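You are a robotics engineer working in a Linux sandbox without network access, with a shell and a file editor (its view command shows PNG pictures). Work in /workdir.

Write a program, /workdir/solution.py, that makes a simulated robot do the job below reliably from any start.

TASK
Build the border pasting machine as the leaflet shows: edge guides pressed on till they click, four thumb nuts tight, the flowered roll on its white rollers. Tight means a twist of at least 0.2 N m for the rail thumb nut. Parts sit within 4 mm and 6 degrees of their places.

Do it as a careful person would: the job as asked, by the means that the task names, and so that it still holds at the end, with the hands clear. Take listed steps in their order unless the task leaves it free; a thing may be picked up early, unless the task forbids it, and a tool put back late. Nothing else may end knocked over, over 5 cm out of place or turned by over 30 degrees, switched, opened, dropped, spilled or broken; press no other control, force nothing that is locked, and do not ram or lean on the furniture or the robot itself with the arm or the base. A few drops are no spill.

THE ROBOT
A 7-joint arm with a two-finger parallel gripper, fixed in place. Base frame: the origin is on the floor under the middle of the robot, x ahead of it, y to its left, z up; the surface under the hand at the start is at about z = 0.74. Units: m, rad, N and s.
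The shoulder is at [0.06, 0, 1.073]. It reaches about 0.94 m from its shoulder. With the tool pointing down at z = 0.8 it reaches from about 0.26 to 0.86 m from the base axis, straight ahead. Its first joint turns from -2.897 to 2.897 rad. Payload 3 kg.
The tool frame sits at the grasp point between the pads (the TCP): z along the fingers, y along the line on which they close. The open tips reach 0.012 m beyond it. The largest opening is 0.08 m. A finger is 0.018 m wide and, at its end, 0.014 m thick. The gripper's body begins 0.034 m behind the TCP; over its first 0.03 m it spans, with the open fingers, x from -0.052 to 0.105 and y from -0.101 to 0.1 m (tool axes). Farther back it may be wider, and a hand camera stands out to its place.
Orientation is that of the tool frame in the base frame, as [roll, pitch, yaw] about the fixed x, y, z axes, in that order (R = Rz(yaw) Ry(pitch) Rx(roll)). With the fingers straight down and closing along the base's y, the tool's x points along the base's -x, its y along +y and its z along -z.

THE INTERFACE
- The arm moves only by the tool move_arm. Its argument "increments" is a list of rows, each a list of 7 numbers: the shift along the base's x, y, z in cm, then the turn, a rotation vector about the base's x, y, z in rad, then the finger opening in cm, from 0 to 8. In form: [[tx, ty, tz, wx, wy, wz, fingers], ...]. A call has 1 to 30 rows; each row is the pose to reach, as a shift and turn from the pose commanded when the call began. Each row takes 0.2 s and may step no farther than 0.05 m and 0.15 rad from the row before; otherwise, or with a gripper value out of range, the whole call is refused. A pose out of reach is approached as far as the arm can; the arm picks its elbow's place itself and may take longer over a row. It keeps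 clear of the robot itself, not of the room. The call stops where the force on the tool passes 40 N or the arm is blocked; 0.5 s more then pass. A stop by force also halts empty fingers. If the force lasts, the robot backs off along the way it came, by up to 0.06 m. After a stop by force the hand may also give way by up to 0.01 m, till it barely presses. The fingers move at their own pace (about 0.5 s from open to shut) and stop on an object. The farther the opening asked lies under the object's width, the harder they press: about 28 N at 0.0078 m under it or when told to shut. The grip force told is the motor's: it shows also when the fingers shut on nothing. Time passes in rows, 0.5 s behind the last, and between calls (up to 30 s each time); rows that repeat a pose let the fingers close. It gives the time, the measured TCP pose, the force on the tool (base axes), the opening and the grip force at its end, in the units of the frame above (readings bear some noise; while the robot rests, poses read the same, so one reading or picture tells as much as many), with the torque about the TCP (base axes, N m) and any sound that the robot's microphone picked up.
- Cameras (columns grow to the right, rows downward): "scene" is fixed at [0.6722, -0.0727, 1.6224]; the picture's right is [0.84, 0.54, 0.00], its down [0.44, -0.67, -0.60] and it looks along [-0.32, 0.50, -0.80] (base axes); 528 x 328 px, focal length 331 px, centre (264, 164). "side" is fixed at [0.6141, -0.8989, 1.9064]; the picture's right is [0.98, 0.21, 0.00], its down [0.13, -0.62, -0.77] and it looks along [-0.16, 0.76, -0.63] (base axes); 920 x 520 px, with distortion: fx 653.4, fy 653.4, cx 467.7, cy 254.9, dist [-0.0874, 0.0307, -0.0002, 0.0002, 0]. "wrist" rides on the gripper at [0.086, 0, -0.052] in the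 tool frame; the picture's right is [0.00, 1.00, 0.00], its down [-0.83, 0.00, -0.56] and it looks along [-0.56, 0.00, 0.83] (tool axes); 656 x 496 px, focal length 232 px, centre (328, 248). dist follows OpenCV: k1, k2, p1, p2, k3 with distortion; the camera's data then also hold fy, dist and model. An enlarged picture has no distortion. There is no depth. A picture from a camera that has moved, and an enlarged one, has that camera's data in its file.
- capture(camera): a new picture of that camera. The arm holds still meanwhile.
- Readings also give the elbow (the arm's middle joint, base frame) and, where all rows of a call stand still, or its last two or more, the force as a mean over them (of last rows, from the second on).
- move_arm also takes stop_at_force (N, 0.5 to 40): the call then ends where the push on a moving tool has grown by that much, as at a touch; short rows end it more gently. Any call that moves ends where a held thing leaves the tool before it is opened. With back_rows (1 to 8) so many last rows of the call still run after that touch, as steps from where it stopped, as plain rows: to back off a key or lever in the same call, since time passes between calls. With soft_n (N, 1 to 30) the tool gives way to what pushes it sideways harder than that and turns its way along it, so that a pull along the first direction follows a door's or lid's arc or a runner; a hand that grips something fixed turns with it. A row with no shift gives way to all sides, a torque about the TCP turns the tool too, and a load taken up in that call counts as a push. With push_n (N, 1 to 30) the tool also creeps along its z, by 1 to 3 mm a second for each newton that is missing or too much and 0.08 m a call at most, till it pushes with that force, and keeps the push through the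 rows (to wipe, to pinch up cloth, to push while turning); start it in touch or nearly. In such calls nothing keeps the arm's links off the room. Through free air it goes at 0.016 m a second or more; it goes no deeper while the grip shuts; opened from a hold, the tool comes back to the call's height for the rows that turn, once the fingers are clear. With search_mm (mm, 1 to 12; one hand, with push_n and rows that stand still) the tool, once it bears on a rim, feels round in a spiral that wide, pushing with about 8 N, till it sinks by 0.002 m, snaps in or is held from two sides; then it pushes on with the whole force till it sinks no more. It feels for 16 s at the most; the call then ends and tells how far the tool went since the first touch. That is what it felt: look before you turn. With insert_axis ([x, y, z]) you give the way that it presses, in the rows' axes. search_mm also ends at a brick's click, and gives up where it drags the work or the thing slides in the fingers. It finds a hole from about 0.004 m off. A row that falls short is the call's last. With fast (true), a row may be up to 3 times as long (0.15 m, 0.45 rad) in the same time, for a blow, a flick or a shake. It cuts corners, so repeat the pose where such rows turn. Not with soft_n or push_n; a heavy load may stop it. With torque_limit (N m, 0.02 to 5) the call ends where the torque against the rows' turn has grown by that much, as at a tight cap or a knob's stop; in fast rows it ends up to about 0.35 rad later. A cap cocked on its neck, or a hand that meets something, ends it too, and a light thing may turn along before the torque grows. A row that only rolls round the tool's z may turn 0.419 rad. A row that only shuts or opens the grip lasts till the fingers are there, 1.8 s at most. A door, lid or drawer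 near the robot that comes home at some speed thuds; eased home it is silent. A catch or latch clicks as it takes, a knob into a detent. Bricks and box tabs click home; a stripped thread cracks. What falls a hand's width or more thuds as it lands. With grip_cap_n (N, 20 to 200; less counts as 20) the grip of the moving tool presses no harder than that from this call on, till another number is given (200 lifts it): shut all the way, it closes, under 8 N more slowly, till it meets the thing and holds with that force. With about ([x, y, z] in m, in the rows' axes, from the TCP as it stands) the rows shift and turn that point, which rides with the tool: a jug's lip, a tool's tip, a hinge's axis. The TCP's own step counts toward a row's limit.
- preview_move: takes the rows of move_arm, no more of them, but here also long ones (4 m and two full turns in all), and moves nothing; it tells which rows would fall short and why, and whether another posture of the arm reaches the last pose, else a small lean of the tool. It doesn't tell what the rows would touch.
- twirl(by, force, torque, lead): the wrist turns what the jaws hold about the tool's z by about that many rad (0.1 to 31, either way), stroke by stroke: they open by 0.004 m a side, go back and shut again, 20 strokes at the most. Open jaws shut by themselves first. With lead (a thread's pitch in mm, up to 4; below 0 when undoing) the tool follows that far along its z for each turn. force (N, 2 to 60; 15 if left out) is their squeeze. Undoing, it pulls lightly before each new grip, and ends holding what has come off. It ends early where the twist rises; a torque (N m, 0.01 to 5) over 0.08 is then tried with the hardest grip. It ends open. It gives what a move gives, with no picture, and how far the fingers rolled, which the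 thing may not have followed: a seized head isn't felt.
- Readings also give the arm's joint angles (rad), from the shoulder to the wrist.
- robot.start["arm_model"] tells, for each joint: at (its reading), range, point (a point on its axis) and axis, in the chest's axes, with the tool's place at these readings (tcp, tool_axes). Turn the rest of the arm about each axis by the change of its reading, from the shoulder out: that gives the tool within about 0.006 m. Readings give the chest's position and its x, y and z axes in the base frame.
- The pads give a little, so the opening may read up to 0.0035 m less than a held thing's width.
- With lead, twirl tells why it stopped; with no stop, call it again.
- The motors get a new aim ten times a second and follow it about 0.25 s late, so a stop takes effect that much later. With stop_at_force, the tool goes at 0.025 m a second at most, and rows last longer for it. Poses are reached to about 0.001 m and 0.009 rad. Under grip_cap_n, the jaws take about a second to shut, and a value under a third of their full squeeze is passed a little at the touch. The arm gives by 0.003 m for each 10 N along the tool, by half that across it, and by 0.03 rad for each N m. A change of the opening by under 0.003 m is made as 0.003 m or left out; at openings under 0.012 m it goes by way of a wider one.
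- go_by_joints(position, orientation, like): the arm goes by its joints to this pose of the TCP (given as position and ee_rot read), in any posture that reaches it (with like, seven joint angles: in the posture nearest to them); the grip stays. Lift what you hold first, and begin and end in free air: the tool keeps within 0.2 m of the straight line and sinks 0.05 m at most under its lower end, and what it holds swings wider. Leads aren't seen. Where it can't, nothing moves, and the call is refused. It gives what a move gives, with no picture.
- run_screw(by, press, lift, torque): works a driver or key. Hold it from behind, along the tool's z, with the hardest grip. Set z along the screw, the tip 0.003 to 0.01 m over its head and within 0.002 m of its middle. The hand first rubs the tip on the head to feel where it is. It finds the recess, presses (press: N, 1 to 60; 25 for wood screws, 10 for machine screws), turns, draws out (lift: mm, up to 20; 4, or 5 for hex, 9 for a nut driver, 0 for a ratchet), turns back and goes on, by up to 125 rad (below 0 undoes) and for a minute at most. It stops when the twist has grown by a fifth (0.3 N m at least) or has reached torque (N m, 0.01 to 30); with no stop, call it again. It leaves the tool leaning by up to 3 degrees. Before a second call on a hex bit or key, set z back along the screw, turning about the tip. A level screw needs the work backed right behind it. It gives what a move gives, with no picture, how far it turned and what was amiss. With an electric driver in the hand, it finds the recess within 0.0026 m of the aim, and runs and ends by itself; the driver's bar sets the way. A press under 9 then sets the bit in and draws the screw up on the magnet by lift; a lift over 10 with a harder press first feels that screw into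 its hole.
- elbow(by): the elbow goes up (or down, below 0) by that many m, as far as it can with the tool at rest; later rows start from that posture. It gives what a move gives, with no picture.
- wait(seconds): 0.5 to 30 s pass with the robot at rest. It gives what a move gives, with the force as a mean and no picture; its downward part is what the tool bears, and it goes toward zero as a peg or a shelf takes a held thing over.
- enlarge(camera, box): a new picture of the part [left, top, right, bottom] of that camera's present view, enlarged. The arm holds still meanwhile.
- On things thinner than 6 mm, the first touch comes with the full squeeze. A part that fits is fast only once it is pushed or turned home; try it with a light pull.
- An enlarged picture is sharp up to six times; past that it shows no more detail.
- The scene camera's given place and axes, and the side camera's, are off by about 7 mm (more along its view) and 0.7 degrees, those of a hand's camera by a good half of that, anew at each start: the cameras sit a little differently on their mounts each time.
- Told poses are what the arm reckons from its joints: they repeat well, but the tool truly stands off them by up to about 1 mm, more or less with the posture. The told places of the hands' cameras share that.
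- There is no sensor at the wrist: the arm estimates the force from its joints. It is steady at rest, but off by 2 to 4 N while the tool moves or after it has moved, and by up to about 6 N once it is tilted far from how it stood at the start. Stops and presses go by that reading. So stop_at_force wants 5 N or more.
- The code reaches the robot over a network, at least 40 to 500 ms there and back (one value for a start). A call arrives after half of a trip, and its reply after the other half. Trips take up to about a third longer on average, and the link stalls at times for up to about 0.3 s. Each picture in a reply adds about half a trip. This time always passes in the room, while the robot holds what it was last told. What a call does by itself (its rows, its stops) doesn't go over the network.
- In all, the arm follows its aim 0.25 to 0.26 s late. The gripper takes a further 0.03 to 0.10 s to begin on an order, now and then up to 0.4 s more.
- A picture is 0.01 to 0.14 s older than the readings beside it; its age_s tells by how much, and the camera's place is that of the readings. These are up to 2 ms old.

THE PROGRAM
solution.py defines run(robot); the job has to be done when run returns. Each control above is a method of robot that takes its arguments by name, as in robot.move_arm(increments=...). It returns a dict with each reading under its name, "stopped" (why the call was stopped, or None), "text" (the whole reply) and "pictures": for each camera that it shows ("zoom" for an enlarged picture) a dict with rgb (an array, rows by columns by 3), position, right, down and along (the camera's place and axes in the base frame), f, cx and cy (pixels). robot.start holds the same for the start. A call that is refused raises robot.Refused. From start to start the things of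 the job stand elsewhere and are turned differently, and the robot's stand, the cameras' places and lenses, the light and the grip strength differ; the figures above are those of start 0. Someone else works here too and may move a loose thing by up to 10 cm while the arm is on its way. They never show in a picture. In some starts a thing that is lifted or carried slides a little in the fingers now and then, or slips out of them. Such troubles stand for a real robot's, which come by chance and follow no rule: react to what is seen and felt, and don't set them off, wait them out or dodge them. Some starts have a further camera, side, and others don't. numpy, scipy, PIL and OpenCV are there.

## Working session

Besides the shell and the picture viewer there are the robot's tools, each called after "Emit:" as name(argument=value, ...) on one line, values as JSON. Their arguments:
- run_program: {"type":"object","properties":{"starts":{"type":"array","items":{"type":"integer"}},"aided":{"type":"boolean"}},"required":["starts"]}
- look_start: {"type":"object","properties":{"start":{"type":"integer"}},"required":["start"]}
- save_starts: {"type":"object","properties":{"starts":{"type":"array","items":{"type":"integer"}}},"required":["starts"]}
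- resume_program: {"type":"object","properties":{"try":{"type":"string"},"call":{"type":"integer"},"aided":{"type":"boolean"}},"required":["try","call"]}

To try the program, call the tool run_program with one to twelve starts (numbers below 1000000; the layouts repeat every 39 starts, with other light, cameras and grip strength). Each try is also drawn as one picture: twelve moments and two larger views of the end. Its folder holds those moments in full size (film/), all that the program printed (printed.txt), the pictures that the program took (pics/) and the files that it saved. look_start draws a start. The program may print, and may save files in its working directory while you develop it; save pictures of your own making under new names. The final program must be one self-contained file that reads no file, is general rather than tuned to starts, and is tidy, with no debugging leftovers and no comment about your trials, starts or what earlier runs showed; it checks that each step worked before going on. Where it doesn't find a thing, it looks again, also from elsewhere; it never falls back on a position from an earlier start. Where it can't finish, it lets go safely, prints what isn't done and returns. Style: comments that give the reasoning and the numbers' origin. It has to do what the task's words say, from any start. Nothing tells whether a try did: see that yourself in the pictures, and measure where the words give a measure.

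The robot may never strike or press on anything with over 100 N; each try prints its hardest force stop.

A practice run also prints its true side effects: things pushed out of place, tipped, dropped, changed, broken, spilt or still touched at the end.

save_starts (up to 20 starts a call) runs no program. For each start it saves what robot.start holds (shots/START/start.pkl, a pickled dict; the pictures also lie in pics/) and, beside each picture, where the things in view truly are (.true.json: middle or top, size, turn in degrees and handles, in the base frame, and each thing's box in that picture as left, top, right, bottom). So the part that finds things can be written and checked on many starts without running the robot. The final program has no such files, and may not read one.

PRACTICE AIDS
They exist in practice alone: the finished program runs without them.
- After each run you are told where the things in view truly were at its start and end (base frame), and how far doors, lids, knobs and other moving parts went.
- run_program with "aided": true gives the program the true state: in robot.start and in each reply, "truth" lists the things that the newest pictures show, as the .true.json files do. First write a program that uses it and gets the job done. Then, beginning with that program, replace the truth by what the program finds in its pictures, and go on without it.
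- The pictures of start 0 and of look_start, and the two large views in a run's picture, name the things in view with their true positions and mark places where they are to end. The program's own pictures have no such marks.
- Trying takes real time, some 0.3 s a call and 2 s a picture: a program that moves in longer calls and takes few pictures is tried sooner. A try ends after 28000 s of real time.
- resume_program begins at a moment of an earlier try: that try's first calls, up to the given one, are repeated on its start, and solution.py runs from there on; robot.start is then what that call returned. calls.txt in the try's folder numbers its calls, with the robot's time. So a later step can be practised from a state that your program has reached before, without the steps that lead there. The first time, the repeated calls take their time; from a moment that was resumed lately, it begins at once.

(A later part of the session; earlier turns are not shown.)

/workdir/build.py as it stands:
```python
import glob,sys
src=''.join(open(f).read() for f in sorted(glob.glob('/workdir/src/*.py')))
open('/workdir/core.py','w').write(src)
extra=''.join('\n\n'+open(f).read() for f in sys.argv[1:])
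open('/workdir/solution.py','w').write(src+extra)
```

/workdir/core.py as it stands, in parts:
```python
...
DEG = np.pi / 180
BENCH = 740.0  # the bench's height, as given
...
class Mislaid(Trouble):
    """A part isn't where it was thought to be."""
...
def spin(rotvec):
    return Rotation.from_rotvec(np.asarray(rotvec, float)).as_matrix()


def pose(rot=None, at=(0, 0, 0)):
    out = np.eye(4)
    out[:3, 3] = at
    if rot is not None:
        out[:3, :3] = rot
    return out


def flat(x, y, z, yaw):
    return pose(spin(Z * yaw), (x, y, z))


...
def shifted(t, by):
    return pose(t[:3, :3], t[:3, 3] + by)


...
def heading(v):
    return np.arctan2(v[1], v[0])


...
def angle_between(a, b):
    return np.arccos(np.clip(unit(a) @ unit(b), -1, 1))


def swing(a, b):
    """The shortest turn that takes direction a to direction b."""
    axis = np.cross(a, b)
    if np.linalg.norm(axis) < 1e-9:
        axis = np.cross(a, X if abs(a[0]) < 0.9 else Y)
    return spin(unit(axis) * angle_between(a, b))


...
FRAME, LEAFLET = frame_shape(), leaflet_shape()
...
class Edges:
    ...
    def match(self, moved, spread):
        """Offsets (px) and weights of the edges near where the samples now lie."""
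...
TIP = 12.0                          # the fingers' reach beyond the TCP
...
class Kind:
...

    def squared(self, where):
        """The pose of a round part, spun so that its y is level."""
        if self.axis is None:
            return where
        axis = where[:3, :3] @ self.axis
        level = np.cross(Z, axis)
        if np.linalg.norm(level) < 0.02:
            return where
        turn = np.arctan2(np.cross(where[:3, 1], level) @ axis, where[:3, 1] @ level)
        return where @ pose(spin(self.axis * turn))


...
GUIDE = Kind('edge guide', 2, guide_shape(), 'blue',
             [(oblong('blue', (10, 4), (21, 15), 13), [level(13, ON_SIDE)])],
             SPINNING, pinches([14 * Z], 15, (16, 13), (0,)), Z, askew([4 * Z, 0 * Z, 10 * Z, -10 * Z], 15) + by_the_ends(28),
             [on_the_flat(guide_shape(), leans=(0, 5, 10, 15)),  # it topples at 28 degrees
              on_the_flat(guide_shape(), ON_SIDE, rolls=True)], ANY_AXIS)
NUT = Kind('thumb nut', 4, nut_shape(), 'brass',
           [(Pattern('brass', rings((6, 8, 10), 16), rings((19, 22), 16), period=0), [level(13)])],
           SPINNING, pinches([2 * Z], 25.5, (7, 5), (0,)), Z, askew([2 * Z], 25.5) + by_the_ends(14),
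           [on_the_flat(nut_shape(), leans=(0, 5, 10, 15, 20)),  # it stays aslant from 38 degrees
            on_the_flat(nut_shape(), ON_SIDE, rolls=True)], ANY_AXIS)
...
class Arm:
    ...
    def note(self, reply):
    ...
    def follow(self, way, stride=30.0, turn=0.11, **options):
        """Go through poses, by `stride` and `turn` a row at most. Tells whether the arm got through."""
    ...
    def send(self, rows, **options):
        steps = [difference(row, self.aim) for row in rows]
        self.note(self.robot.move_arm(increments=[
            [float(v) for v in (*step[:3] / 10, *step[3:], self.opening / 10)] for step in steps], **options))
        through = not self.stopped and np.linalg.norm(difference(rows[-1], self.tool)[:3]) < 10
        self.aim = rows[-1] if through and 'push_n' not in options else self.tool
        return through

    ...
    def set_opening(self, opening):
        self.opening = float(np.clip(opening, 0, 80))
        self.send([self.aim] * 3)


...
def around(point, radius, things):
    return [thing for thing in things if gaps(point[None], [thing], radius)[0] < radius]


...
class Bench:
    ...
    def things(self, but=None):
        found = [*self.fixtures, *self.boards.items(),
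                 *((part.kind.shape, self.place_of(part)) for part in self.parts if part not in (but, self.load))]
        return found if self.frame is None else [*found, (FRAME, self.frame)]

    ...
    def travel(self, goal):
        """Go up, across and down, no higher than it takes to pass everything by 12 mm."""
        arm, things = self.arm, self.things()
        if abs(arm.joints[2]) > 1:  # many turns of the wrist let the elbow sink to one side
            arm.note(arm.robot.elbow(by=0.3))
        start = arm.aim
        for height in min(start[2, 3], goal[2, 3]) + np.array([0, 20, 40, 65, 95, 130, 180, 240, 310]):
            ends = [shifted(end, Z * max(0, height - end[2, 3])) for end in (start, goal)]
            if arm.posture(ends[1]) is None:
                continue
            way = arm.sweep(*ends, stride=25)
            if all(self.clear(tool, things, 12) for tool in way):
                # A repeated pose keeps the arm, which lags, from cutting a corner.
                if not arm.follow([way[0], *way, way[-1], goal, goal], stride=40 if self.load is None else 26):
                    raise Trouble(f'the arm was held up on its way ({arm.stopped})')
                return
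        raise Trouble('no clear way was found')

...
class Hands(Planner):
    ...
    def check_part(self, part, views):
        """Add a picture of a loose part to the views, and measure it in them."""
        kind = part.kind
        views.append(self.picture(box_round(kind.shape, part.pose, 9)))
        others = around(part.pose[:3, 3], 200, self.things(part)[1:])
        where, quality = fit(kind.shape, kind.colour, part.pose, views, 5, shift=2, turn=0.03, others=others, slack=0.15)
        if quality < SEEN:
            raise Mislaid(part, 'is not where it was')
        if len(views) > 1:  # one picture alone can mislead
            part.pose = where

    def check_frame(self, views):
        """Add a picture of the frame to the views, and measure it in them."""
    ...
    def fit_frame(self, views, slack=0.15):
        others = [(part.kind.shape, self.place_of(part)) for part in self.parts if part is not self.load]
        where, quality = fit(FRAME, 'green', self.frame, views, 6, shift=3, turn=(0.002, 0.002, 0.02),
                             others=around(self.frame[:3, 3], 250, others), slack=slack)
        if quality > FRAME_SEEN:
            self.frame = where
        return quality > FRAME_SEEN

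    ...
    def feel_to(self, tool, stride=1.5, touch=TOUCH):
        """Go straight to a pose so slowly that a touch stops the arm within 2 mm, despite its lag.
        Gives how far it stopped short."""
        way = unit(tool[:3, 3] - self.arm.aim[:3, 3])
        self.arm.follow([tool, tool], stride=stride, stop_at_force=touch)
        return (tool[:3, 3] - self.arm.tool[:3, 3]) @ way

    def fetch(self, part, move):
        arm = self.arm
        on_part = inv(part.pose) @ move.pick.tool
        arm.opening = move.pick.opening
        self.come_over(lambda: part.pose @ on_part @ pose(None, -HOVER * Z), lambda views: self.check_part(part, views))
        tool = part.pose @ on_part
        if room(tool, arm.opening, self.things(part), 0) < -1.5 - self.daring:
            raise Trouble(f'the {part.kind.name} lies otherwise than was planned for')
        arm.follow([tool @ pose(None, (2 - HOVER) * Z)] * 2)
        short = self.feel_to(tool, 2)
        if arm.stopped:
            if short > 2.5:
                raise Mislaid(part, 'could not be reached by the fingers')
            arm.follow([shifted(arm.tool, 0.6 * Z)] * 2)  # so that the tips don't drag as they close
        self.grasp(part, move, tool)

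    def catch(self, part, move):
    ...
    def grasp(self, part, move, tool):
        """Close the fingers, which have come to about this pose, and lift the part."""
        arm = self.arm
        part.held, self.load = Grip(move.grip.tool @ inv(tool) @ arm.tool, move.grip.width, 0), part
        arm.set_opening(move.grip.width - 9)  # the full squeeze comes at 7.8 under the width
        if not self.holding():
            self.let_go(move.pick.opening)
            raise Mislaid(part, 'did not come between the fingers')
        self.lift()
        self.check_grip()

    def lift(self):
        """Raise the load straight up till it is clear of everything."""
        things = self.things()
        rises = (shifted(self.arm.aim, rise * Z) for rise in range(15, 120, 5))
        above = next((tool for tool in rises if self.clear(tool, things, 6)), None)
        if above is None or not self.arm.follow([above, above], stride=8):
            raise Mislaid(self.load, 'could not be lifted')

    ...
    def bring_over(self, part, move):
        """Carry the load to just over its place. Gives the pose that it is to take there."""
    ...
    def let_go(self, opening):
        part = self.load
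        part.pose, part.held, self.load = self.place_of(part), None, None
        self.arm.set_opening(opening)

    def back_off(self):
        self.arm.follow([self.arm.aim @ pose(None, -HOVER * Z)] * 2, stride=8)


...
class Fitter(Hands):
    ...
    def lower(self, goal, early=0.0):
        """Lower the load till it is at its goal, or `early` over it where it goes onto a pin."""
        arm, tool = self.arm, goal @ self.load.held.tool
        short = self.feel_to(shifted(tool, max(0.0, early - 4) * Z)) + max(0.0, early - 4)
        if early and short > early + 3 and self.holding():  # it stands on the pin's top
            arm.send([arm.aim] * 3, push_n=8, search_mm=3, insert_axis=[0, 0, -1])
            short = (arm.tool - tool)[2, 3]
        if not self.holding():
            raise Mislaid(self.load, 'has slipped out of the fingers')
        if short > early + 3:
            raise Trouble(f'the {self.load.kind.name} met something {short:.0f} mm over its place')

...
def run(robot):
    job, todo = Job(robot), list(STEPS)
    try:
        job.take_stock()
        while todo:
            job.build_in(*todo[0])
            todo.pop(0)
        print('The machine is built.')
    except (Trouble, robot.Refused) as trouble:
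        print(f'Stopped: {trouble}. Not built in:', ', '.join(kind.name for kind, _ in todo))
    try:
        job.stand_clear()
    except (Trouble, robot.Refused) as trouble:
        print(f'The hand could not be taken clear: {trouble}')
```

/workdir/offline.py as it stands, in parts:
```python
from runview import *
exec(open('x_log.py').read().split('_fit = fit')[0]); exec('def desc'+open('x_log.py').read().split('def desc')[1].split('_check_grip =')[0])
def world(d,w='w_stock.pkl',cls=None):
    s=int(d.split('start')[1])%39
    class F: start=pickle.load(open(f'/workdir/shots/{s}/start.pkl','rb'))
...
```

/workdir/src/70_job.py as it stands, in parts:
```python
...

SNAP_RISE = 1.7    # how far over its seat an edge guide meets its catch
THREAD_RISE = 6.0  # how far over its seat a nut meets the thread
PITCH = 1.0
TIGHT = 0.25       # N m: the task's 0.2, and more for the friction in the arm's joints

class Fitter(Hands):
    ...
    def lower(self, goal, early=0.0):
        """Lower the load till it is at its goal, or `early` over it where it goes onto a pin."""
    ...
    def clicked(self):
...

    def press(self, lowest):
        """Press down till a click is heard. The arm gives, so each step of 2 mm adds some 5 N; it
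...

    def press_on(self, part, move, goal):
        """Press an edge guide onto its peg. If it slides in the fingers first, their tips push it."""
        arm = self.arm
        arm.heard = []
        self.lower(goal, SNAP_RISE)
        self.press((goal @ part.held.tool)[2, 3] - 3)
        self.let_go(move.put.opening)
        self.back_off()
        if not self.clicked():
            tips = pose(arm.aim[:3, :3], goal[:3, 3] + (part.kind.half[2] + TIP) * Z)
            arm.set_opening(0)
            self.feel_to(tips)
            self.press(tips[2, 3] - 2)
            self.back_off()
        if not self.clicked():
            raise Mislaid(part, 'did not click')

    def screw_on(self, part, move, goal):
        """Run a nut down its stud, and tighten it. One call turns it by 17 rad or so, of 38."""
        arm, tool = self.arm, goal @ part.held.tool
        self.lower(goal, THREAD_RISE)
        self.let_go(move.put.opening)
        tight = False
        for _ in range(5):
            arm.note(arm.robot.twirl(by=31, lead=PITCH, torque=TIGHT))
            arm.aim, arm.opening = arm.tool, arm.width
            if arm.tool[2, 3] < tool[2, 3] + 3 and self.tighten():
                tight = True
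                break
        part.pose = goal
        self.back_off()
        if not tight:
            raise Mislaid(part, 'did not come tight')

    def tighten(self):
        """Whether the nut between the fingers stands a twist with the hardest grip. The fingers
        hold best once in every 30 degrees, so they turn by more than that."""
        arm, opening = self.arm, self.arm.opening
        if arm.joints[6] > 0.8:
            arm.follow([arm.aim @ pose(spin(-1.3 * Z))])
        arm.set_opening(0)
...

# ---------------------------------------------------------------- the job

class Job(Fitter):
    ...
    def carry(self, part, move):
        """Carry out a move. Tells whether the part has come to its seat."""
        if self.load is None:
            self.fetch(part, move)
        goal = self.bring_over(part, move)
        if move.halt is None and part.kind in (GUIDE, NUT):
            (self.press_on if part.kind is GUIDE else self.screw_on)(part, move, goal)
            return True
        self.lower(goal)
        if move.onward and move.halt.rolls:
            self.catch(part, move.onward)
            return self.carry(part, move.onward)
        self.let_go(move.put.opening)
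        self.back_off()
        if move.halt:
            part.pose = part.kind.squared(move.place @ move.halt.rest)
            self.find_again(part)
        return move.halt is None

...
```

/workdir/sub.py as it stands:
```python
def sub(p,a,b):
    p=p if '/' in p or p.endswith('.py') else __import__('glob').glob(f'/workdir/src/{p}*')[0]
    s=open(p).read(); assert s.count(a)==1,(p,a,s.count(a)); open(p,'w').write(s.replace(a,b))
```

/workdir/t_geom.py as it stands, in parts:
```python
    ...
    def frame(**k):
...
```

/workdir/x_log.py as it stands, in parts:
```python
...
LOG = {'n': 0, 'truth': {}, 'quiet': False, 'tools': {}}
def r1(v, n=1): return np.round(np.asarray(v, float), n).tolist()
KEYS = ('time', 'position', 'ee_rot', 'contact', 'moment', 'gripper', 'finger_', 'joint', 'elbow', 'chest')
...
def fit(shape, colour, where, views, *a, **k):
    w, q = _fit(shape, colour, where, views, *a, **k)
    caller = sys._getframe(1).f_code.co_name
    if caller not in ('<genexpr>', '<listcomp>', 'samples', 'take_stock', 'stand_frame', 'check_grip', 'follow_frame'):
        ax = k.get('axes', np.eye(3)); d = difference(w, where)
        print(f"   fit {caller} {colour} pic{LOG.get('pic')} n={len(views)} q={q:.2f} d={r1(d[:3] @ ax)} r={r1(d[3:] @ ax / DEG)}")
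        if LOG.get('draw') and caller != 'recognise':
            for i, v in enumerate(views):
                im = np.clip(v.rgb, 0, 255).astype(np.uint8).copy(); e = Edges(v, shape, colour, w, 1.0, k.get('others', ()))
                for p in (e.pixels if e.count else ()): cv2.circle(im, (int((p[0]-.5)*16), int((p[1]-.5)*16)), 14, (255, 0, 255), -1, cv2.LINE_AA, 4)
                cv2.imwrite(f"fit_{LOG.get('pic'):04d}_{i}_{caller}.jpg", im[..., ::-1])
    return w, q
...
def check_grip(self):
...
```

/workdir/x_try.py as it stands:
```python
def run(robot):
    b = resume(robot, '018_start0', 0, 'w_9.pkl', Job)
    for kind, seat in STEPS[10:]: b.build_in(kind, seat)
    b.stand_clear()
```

```bash
cd /workdir && python - <<'E'
from sub import sub
sub('60','''            arm.follow([shifted(arm.tool, 0.6 * Z)] * 2)  # so that the tips don't drag as they close
        self.grasp(part, move, tool)
''','''            arm.follow([shifted(arm.tool, 0.6 * Z)] * 2)  # so that the tips don't drag as they close
        self.grasp(part, move, tool)
''')
sub('60','''        """Close the fingers, which have come to about this pose, and lift the part."""''','''        """Close the fingers, which have come to about this pose, on a part."""''')
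sub('60','''            raise Mislaid(part, 'did not come between the fingers')
        self.lift()
        self.check_grip()
''','''            raise Mislaid(part, 'did not come between the fingers')
''')
sub('60','''        arm, things = self.arm, self.things()
        goal = move.place @ move.stance
''','''        arm, things = self.arm, self.things()
        self.lift()
        self.check_grip()
        goal = move.place @ move.stance
''')
sub('60','''        rises = (shifted(self.arm.aim, rise * Z) for rise in range(15, 120, 5))''','''        rises = (shifted(self.arm.aim, rise * Z) for rise in range(5, 120, 5))''')
sub('60','''        where, quality = fit(FRAME, 'green', self.frame, views, 6, shift=3, turn=(0.002, 0.002, 0.02),
                             others=around(self.frame[:3, 3], 250, others), slack=slack)''','''        standing = flat(*self.frame[:2, 3], BENCH, heading(self.frame[:3, 0]))
        where, quality = fit(FRAME, 'green', standing, views, 6, shift=(3, 3, 0.15), turn=(0.001, 0.001, 0.02),
                             others=around(self.frame[:3, 3], 250, others), slack=slack)''')
sub('28','''        """The pose of a round part, spun so that its y is level."""''','''        """The pose of a round part, spun so that its y is level. One that is within the pictures'
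        error of standing upright does so."""''')
sub('28','''        if np.linalg.norm(level) < 0.02:
            return where
''','''        if np.linalg.norm(level) < np.sin(3 * DEG):
            return pose(swing(axis, np.sign(axis[2]) * Z) @ where[:3, :3], where[:3, 3])
''')
sub('60','''            part.pose = where

''','''            part.pose = kind.righted(where)

''')
sub('28','''    def squared(self, where):
        """The pose of a round part, spun so that its y is level. One that is within the pictures'
        error of standing upright does so."""
        if self.axis is None:
            return where
        axis = where[:3, :3] @ self.axis
        level = np.cross(Z, axis)
        if np.linalg.norm(level) < np.sin(3 * DEG):
            return pose(swing(axis, np.sign(axis[2]) * Z) @ where[:3, :3], where[:3, 3])
''','''    def righted(self, where):
        """A small part that is within the pictures' error of standing upright does so."""
        if self.axis is Z and angle_between(where[:3, 2], Z) < 3 * DEG:
            return pose(swing(where[:3, 2], Z) @ where[:3, :3], where[:3, 3])
        return where

    def squared(self, where):
        """The pose of a round part, spun so that its y is level."""
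        if self.axis is None:
            return where
        axis = where[:3, :3] @ self.axis
        level = np.cross(Z, axis)
        if np.linalg.norm(level) < np.sin(3 * DEG):
            return self.righted(where)
''')
s=open('src/70_job.py').read()
a=s.index('    def press_on('); b=s.index('# ---------------------------------------------------------------- the job')
s=s[:a]+'''    def press_on(self, part, move, goal):
        """Press an edge guide onto its peg. If it slides in the fingers first, their tips push it."""
        arm = self.arm
        self.press(goal[2, 3] + part.held.tool[2, 3] - 3)
        self.let_go(move.put.opening)
        self.back_off()
        if not self.clicked():
            tips = pose(arm.aim[:3, :3], goal[:3, 3] + (part.kind.half[2] + TIP) * Z)
            arm.set_opening(0)
            self.feel_to(tips)
            self.press(tips[2, 3] - 2)
            self.back_off()
        if not self.clicked():
            raise Mislaid(part, 'did not click')

    def screw_on(self, part, move, goal):
        """Run a nut down its stud and tighten it. It takes 38 rad, of which one call does 17."""
        arm, twist = self.arm, 0.0
        self.let_go(move.put.opening)
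        for count in range(5):
            arm.note(arm.robot.twirl(by=31, lead=PITCH, torque=TIGHT + 0.05))
            arm.aim, arm.opening = arm.tool, arm.width
            twist = self.tighten() if arm.stopped or count >= 2 else 0.0
            if twist >= TIGHT:
                break
        part.pose = goal
        self.back_off()
        if twist < TIGHT:
            raise Mislaid(part, f'took a twist of only {twist:.2f} N m')

    def tighten(self):
        """Turn the nut between the fingers with the hardest grip; gives the twist that it took.
        The pads bite best once in every 30 degrees, so they go round by more than that. The twist
        counts from what the open hand reads as it turns, which is the friction of its own joints."""
        arm, opening = self.arm, self.arm.opening

        def twists(count):
            for _ in range(count):
                arm.send([arm.aim @ pose(spin(0.04 * Z))])
                yield arm.twist

        arm.follow([arm.aim @ pose(spin(min(0, 0.9 - arm.joints[6]) * Z))])  # room for the last joint
        idle = np.mean([*twists(5)])
        arm.set_opening(0)
        readings = [*twists(16)]
        print('   tighten', round(idle, 2), r1(readings, 2), arm.robot.wait(seconds=0.5)['finger_force'])
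        arm.set_opening(opening)
        return max(readings) - idle


'''+s[b:]
open('src/70_job.py','w').write(s)
sub('70','''TIGHT = 0.25       # N m: the task's 0.2, and more for the friction in the arm's joints''','''TIGHT = 0.2        # N m, as the task says''')
sub('70','''SNAP_RISE = 1.7    # how far over its seat an edge guide meets its catch
THREAD_RISE = 6.0  # how far over its seat a nut meets the thread
PITCH = 1.0
TIGHT = 0.2        # N m, as the task says''','''PINNED = {GUIDE: 1.7, NUT: 6.0}  # how far over its seat each meets its catch or its thread
PITCH = 1.0                      # of the studs, which are M6
TIGHT = 0.2                      # N m, as the task says''')
sub('70','''        if self.load is None:
            self.fetch(part, move)
        goal = self.bring_over(part, move)
        if move.halt is None and part.kind in (GUIDE, NUT):
            (self.press_on if part.kind is GUIDE else self.screw_on)(part, move, goal)
            return True
        self.lower(goal)
        if move.onward''','''        goal, early = move.place @ move.stance, 0 if move.halt else PINNED.get(part.kind, 0)
        off = part.pose[:3, 3] - goal[:3, 3]
        on_pin = early and self.load is None and np.linalg.norm(off[:2]) < 3 and off[2] < early + 3
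        if self.load is None:
            self.fetch(part, move)
        if not on_pin:  # pulling at one that is would lift the whole frame
            self.arm.heard = []
            goal = self.bring_over(part, move)
            self.lower(goal, early)
        if early:
            (self.press_on if part.kind is GUIDE else self.screw_on)(part, move, goal)
            return True
        if move.onward''')
E
python build.py x_log.py x_run.py x_try.py && python -c "import solution"
```

```text
(no output)
```

Emit:
resume_program(try="018_start0", call=517)

```text
start 0: the program ran to its end; ended at 1894 s after 261 calls; force stops 0; side effects: none; picture: runs/024_start0/film.png
truly, at the start (base frame, m): pasting machine frame middle [0.293, 0.471, 0.789], turned -155.0 degrees; ribbed paste roller middle [0.001, 0.736, 0.776], turned -48.0 degrees; press roller middle [0.039, 0.692, 0.764], turned -48.0 degrees; idler roller middle [0.071, 0.657, 0.762], turned -48.0 degrees; idler roller middle [0.102, 0.622, 0.762], turned -48.0 degrees; wiper bar middle [0.134, 0.586, 0.764], turned -48.0 degrees; flowered border roll middle [0.134, 0.804, 0.773], turned -48.0 degrees; paste trough middle [0.628, 0.282, 0.76], turned 103.0 degrees; keeper rail middle [0.462, 0.23, 0.76], turned -42.0 degrees; keeper rail middle [0.491, 0.262, 0.76], turned -42.0 degrees; edge guide middle [0.25, 0.658, 0.755], turned 175.0 degrees; edge guide middle [0.143, 0.546, 0.751], turned 0.0 degrees; rail thumb nut middle [0.551, 0.42, 0.755], turned 40.0 degrees; rail thumb nut middle [0.407, 0.213, 0.755], turned -42.0 degrees; rail thumb nut middle [0.449, 0.156, 0.755], turned 101.0 degrees; rail thumb nut middle [0.509, 0.107, 0.755], turned 117.0 degrees
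truly, at the end (base frame, m): pasting machine frame middle [0.293, 0.47, 0.789], turned -155.0 degrees; ribbed paste roller middle [0.247, 0.45, 0.783], turned -155.0 degrees; press roller middle [0.272, 0.461, 0.803], turned -155.0 degrees; idler roller middle [0.334, 0.49, 0.79], turned -155.0 degrees; idler roller middle [0.372, 0.508, 0.79], turned 25.0 degrees; wiper bar middle [0.224, 0.439, 0.798], turned 25.0 degrees; flowered border roll middle [0.353, 0.499, 0.815], turned 25.0 degrees; paste trough middle [0.245, 0.45, 0.763], turned -155.0 degrees; keeper rail middle [0.264, 0.534, 0.819], turned 25.0 degrees; keeper rail middle [0.323, 0.407, 0.819], turned -155.0 degrees; edge guide middle [0.285, 0.525, 0.802], turned 128.0 degrees; edge guide middle [0.329, 0.429, 0.802], turned 115.0 degrees; rail thumb nut middle [0.368, 0.583, 0.83], turned -57.0 degrees; rail thumb nut middle [0.217, 0.358, 0.83], turned -24.0 degrees; rail thumb nut middle [0.158, 0.485, 0.83], turned -140.0 degrees; rail thumb nut middle [0.427, 0.456, 0.83], turned 90.0 degrees
.1
   fit fit_frame green pic176 n=2 q=0.79 d=[0.1, -0.4, -0.0] r=[-0.0, 0.0, -0.1]
   fit check_seat brass pic176 n=2 q=0.86 d=[-0.2, 0.1, -0.4] r=[-0.2, 0.4, 0.0]
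== step 13 thumb nut from call 176
thumb nut g0.0 [1.0 x0 y1 o33] [0.1 x0 y0 o33] seat daring 0.0 call 176 1s at [406.0, 212.0, 756.0]
   fit check_part brass pic179 n=1 q=0.73 d=[0.6, 1.0, -1.3] r=[1.5, -2.1, -0.0]
   fit check_part brass pic182 n=2 q=0.74 d=[0.3, 0.5, -0.3] r=[0.5, -0.8, -0.1]
   grip pic188 q=0.86 d=[0.1, -0.1, 0.1] r=[-0.2, 0.2, -0.0] w=25.2
   fit fit_frame green pic191 n=1 q=0.80 d=[-0.1, 0.3, 0.1] r=[0.0, -0.0, 0.0]
   fit fit_frame green pic194 n=2 q=0.79 d=[-0.1, -0.0, 0.2] r=[0.1, -0.0, 0.0]
   grip pic196 q=0.86 d=[0.1, -0.0, -0.1] r=[0.2, 0.0, -0.0] w=25.2
   #198 move_arm rows=15 {'stop_at_force': 7.0} t=1672 z=843.3 F=[-0.7, -1.7, 1.1] w=25.2 q3=-0.11 stopped in row 13: the force on the tool changed by as much as was asked; the commanded po 
   lowered [0.2, -0.1, 6.3] F [-0.7, -1.7, 1.1]
   #200 twirl rows=0 {'by': 31, 'lead': 1.0, 'torque': 0.25} t=1743 z=839.7 F=[-0.5, -1.4, -0.2] w=39.4 q3=0.33  ['mean force: [-0.57, -1.3, 0.01]', 'fingers rolled: 20.246', 'strokes: 7']
   #201 twirl rows=0 {'by': 31, 'lead': 1.0, 'torque': 0.25} t=1818 z=837.5 F=[0.1, -3.0, 2.0] w=39.8 q3=0.57 the twist at the wrist rose to the torque asked for ['mean force: [0.07, -2.97, 2.06]', 'fingers rolled: 17.383', 'strokes: 8', 'stopped: the twist at the wrist rose to the torque asked for']
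   tighten -0.06 [0.09, 0.1, -0.04, -0.12, -0.03, -0.06, 0.06, 0.19, 0.14, 0.23, 0.06, 0.06, 0.08, 0.12, 0.13, 0.16] 28.3
   fit fit_frame green pic233 n=2 q=0.85 d=[0.2, -0.2, -0.0] r=[0.0, -0.0, 0.0]
   fit check_seat brass pic233 n=2 q=0.89 d=[0.1, 0.1, -0.6] r=[-0.6, 0.3, -0.0]
== step 14 flowered roll from call 233
flowered roll g0.0 [0.7 x-5 y0 o62] [0.0 x0 y0 o58] seat daring 0.0 call 233 0s at [133.0, 804.0, 774.0]
   fit check_part white pic236 n=1 q=0.89 d=[0.4, -1.0, -0.0] r=[-0.0, 0.1, 0.1]
   grip pic242 q=0.90 d=[0.4, -0.1, 0.4] r=[0.0, -0.0, -0.2] w=49.2
   fit fit_frame green pic245 n=1 q=0.82 d=[-0.2, 0.1, -0.1] r=[0.0, 0.0, -0.0]
   fit fit_frame green pic248 n=2 q=0.85 d=[-0.0, -0.2, 0.1] r=[-0.0, 0.0, -0.1]
   grip pic250 q=0.87 d=[0.2, -0.1, -0.2] r=[-0.0, -0.0, -0.0] w=49.2
   lowered [-0.0, -0.3, 0.5] F [0.0, -2.6, 3.3]
   fit fit_frame green pic260 n=2 q=0.88 d=[0.1, -0.1, 0.0] r=[0.0, -0.0, 0.0]
   fit check_seat white pic260 n=2 q=0.89 d=[-0.0, 0.1, 0.5] r=[0.2, 0.1, 0.0]
```

```bash
cd /workdir && grep -E "tighten|lowered|twirl" runs/024_start0/printed.txt | cut -c1-200; python build.py x_log.py x_run.py; python -c "import solution"
```

```text
   lowered [-0.1, -0.4, 6.8] F [0.4, -5.1, 3.3]
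   #25 twirl rows=0 {'by': 31, 'lead': 1.0, 'torque': 0.25} t=1045 z=841.5 F=[1.4, -1.9, 1.4] w=39.4 q3=-0.30  ['mean force: [1.03, -1.41, 0.82]', 'fingers rolled: 17.628', 'strokes: 7']
   #26 twirl rows=0 {'by': 31, 'lead': 1.0, 'torque': 0.25} t=1104 z=838.2 F=[-0.2, -2.3, -0.8] w=40.3 q3=-0.29  ['mean force: [-0.19, -2.65, -0.38]', 'fingers rolled: 15.708', 'strokes: 6']
   #27 twirl rows=0 {'by': 31, 'lead': 1.0, 'torque': 0.25} t=1161 z=838.3 F=[0.7, -0.8, 1.0] w=39.8 q3=0.27 the twist at the wrist rose to the torque asked for ['mean force: [0.73, -0.91, 0.96]', 'fi
   tighten -0.1 [0.13, 0.16, 0.17, 0.1, 0.08, 0.14, 0.2, 0.14, 0.2, 0.23, 0.12, 0.21, 0.21, 0.21, 0.12, 0.14] 28.1
   lowered [0.4, 0.4, 6.3] F [-0.5, -2.6, 1.0]
   #83 twirl rows=0 {'by': 31, 'lead': 1.0, 'torque': 0.25} t=1292 z=841.6 F=[-0.5, -1.5, 2.1] w=39.4 q3=-0.56  ['mean force: [-0.57, -1.4, 2.17]', 'fingers rolled: 17.977', 'strokes: 7']
   #84 twirl rows=0 {'by': 31, 'lead': 1.0, 'torque': 0.25} t=1361 z=839.2 F=[1.2, -2.4, 2.0] w=39.4 q3=-0.56  ['mean force: [1.12, -2.12, 2.06]', 'fingers rolled: 18.85', 'strokes: 7']
   #85 twirl rows=0 {'by': 31, 'lead': 1.0, 'torque': 0.25} t=1384 z=839.1 F=[0.5, -1.4, 0.8] w=39.8 q3=-0.01 the twist at the wrist rose to the torque asked for ['mean force: [0.55, -1.27, 0.8]', 'fi
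   tighten -0.05 [0.04, 0.04, 0.02, 0.06, 0.06, 0.02, -0.05, 0.17, 0.26, 0.34, 0.34, 0.28, 0.39, 0.21, 0.18, 0.14] 27.5
   lowered [-0.1, 0.2, 6.4] F [1.8, -3.8, 3.5]
   #142 twirl rows=0 {'by': 31, 'lead': 1.0, 'torque': 0.25} t=1516 z=840.6 F=[1.5, -2.1, 1.8] w=38.9 q3=-0.24  ['mean force: [1.02, -2.28, 2.09]', 'fingers rolled: 19.722', 'strokes: 7']
   #143 twirl rows=0 {'by': 31, 'lead': 1.0, 'torque': 0.25} t=1576 z=838.7 F=[0.8, -0.9, 1.2] w=38.9 q3=-0.23  ['mean force: [0.79, -0.55, 1.39]', 'fingers rolled: 15.708', 'strokes: 6']
   #144 twirl rows=0 {'by': 31, 'lead': 1.0, 'torque': 0.25} t=1605 z=838.6 F=[-0.4, -2.0, 3.4] w=38.6 q3=0.18 the twist at the wrist rose to the torque asked for ['mean force: [-0.31, -1.88, 3.34]', 
   tighten -0.08 [0.13, 0.15, 0.09, -0.02, -0.01, -0.01, -0.03, 0.17, 0.18, 0.13, 0.2, 0.22, 0.23, 0.25, 0.25, 0.23] 28.1
   lowered [0.2, -0.1, 6.3] F [-0.7, -1.7, 1.1]
   #200 twirl rows=0 {'by': 31, 'lead': 1.0, 'torque': 0.25} t=1743 z=839.7 F=[-0.5, -1.4, -0.2] w=39.4 q3=0.33  ['mean force: [-0.57, -1.3, 0.01]', 'fingers rolled: 20.246', 'strokes: 7']
   #201 twirl rows=0 {'by': 31, 'lead': 1.0, 'torque': 0.25} t=1818 z=837.5 F=[0.1, -3.0, 2.0] w=39.8 q3=0.57 the twist at the wrist rose to the torque asked for ['mean force: [0.07, -2.97, 2.06]', 'f
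   tighten -0.06 [0.09, 0.1, -0.04, -0.12, -0.03, -0.06, 0.06, 0.19, 0.14, 0.23, 0.06, 0.06, 0.08, 0.12, 0.13, 0.16] 28.3
== step 14 flowered roll from call 233
flowered roll g0.0 [0.7 x-5 y0 o62] [0.0 x0 y0 o58] seat daring 0.0 call 233 0s at [133.0, 804.0, 774.0]
   lowered [-0.0, -0.3, 0.5] F [0.0, -2.6, 3.3]
```

View /workdir/runs/024_start0/film.png

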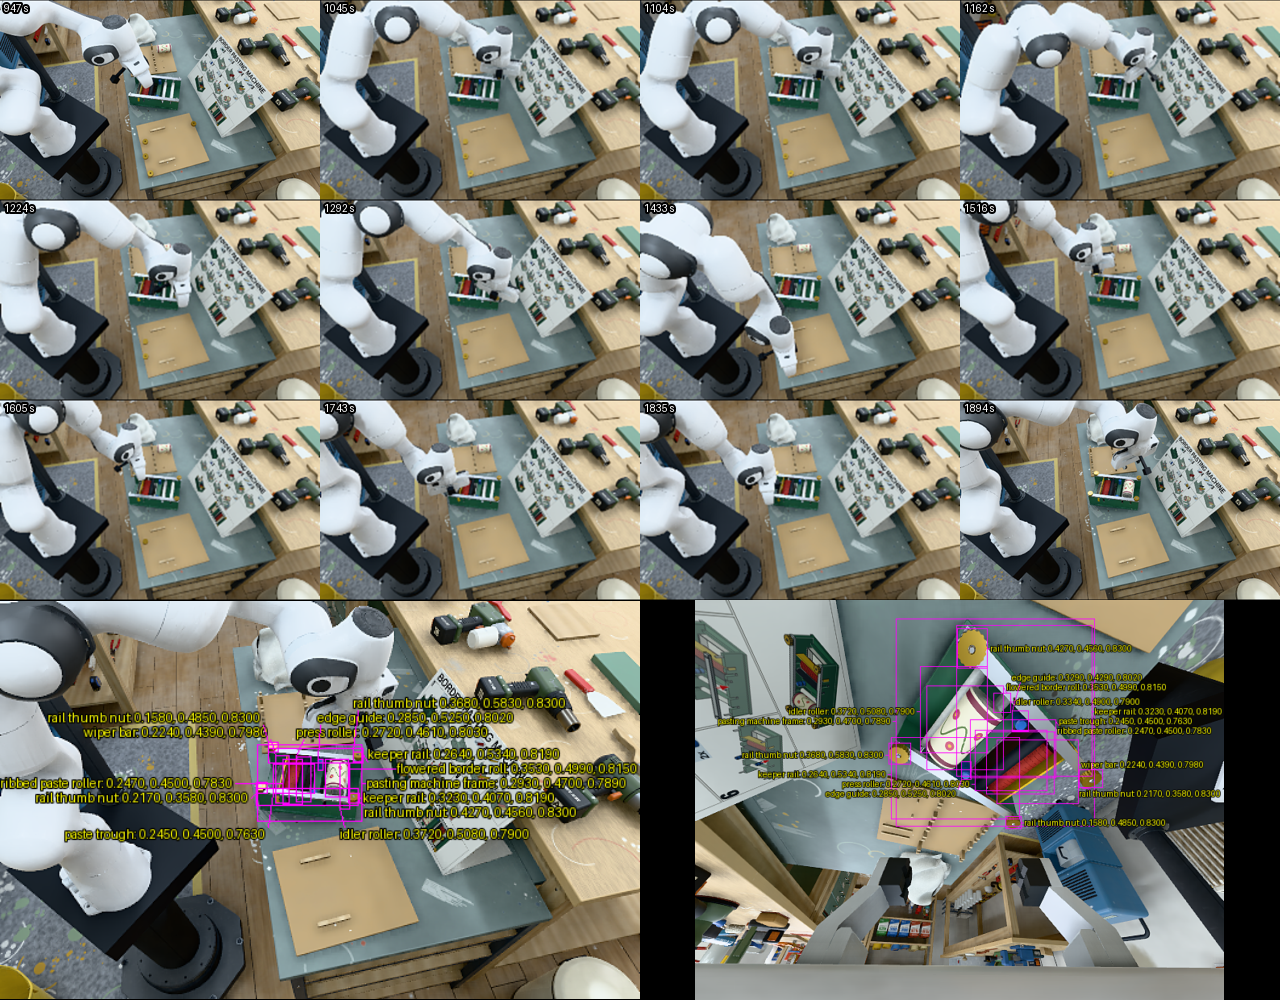

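```bash
cd /workdir && python - <<'E'
from sub import sub
sub('x_log.py','''def r1(v, n=1)''','''import builtins
def print(*a, **k):
    line = ' '.join(map(str, a))
    with open('log.txt', 'a') as f: f.write(line + '\\n')
    if line.startswith(('The ', 'Stopped', 'calls')): builtins.print(line[:200])
def r1(v, n=1)''')
sub('offline.py',"exec(open('x_log.py').read().split('_fit = fit')[0]);","exec(open('x_log.py').read().split('_fit = fit')[0]); del print;")
E
cat > digest.py <<'E'
import sys,glob,re
"""python digest.py RUN-prefix : troubles and weakest fits per start"""
for d in sorted(glob.glob(f'/workdir/runs/{sys.argv[1]}*'),key=lambda d:int(d.split('start')[1])):
    try: L=open(d+'/log.txt').read().splitlines()
    except OSError: print(d,'no log'); continue
    q={}; step=''; out=[]; tw=[]; ff=''
    for l in L:
        m=re.match(r'   fit (\w+) (\w+) pic(\d+) n=(\d) q=([\d.]+)',l)
        if m and m[1]!='recognise': q.setdefault(m[1],[]).append((float(m[5]),m[2],m[3]))
        m=re.match(r'   grip pic(\d+) q=([\d.]+) d=(\[.*?\]) r=(\[.*?\])',l)
        if m:
            q.setdefault('grip',[]).append((float(m[2]),step,m[1]))
            if max(map(abs,eval(m[3])))>2.5 or max(map(abs,eval(m[4])))>5: out.append(f'  s{step} slid'+l[7:])
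        if l.startswith('== step'): step=l.split()[2]
        elif l.startswith('   stock'): stock=l[8:].split('mount')[0]
        elif l.startswith('   tighten'):
            m=re.match(r'   tighten (\S+) (\[.*\]) (\S+)',l); tw.append(round(max(eval(m[2]))-float(m[1]),2)); ff=m[3]
        elif 'search_mm' in l: out.append(f'  s{step} search')
        elif 'heard' in l and 'snap' not in l: out.append(f'  s{step} '+l.split()[0]+l[l.index("['"):][:60])
        elif not l.startswith(' ') and (': ' in l or 'daring 0.0' not in l) and not l.startswith(('calls','The machine')): out.append(f'  s{step} '+l[:150])
    print(d.split('/')[-1],L[-2][:24] if len(L)>1 else '',L[-1][:30],'|',stock if 'stock' in dir() else '','grip',ff,'tw',tw)
    print('   minq',{k:min(v) for k,v in q.items()})
    n=int(sys.argv[2]) if len(sys.argv)>2 else 8
    for l in out[:n]: print(l)
    if len(out)>n: print('  ...',len(out)-n,'more')
E
python build.py x_log.py x_run.py; python -c "import solution"
```

```text
(no output)
```

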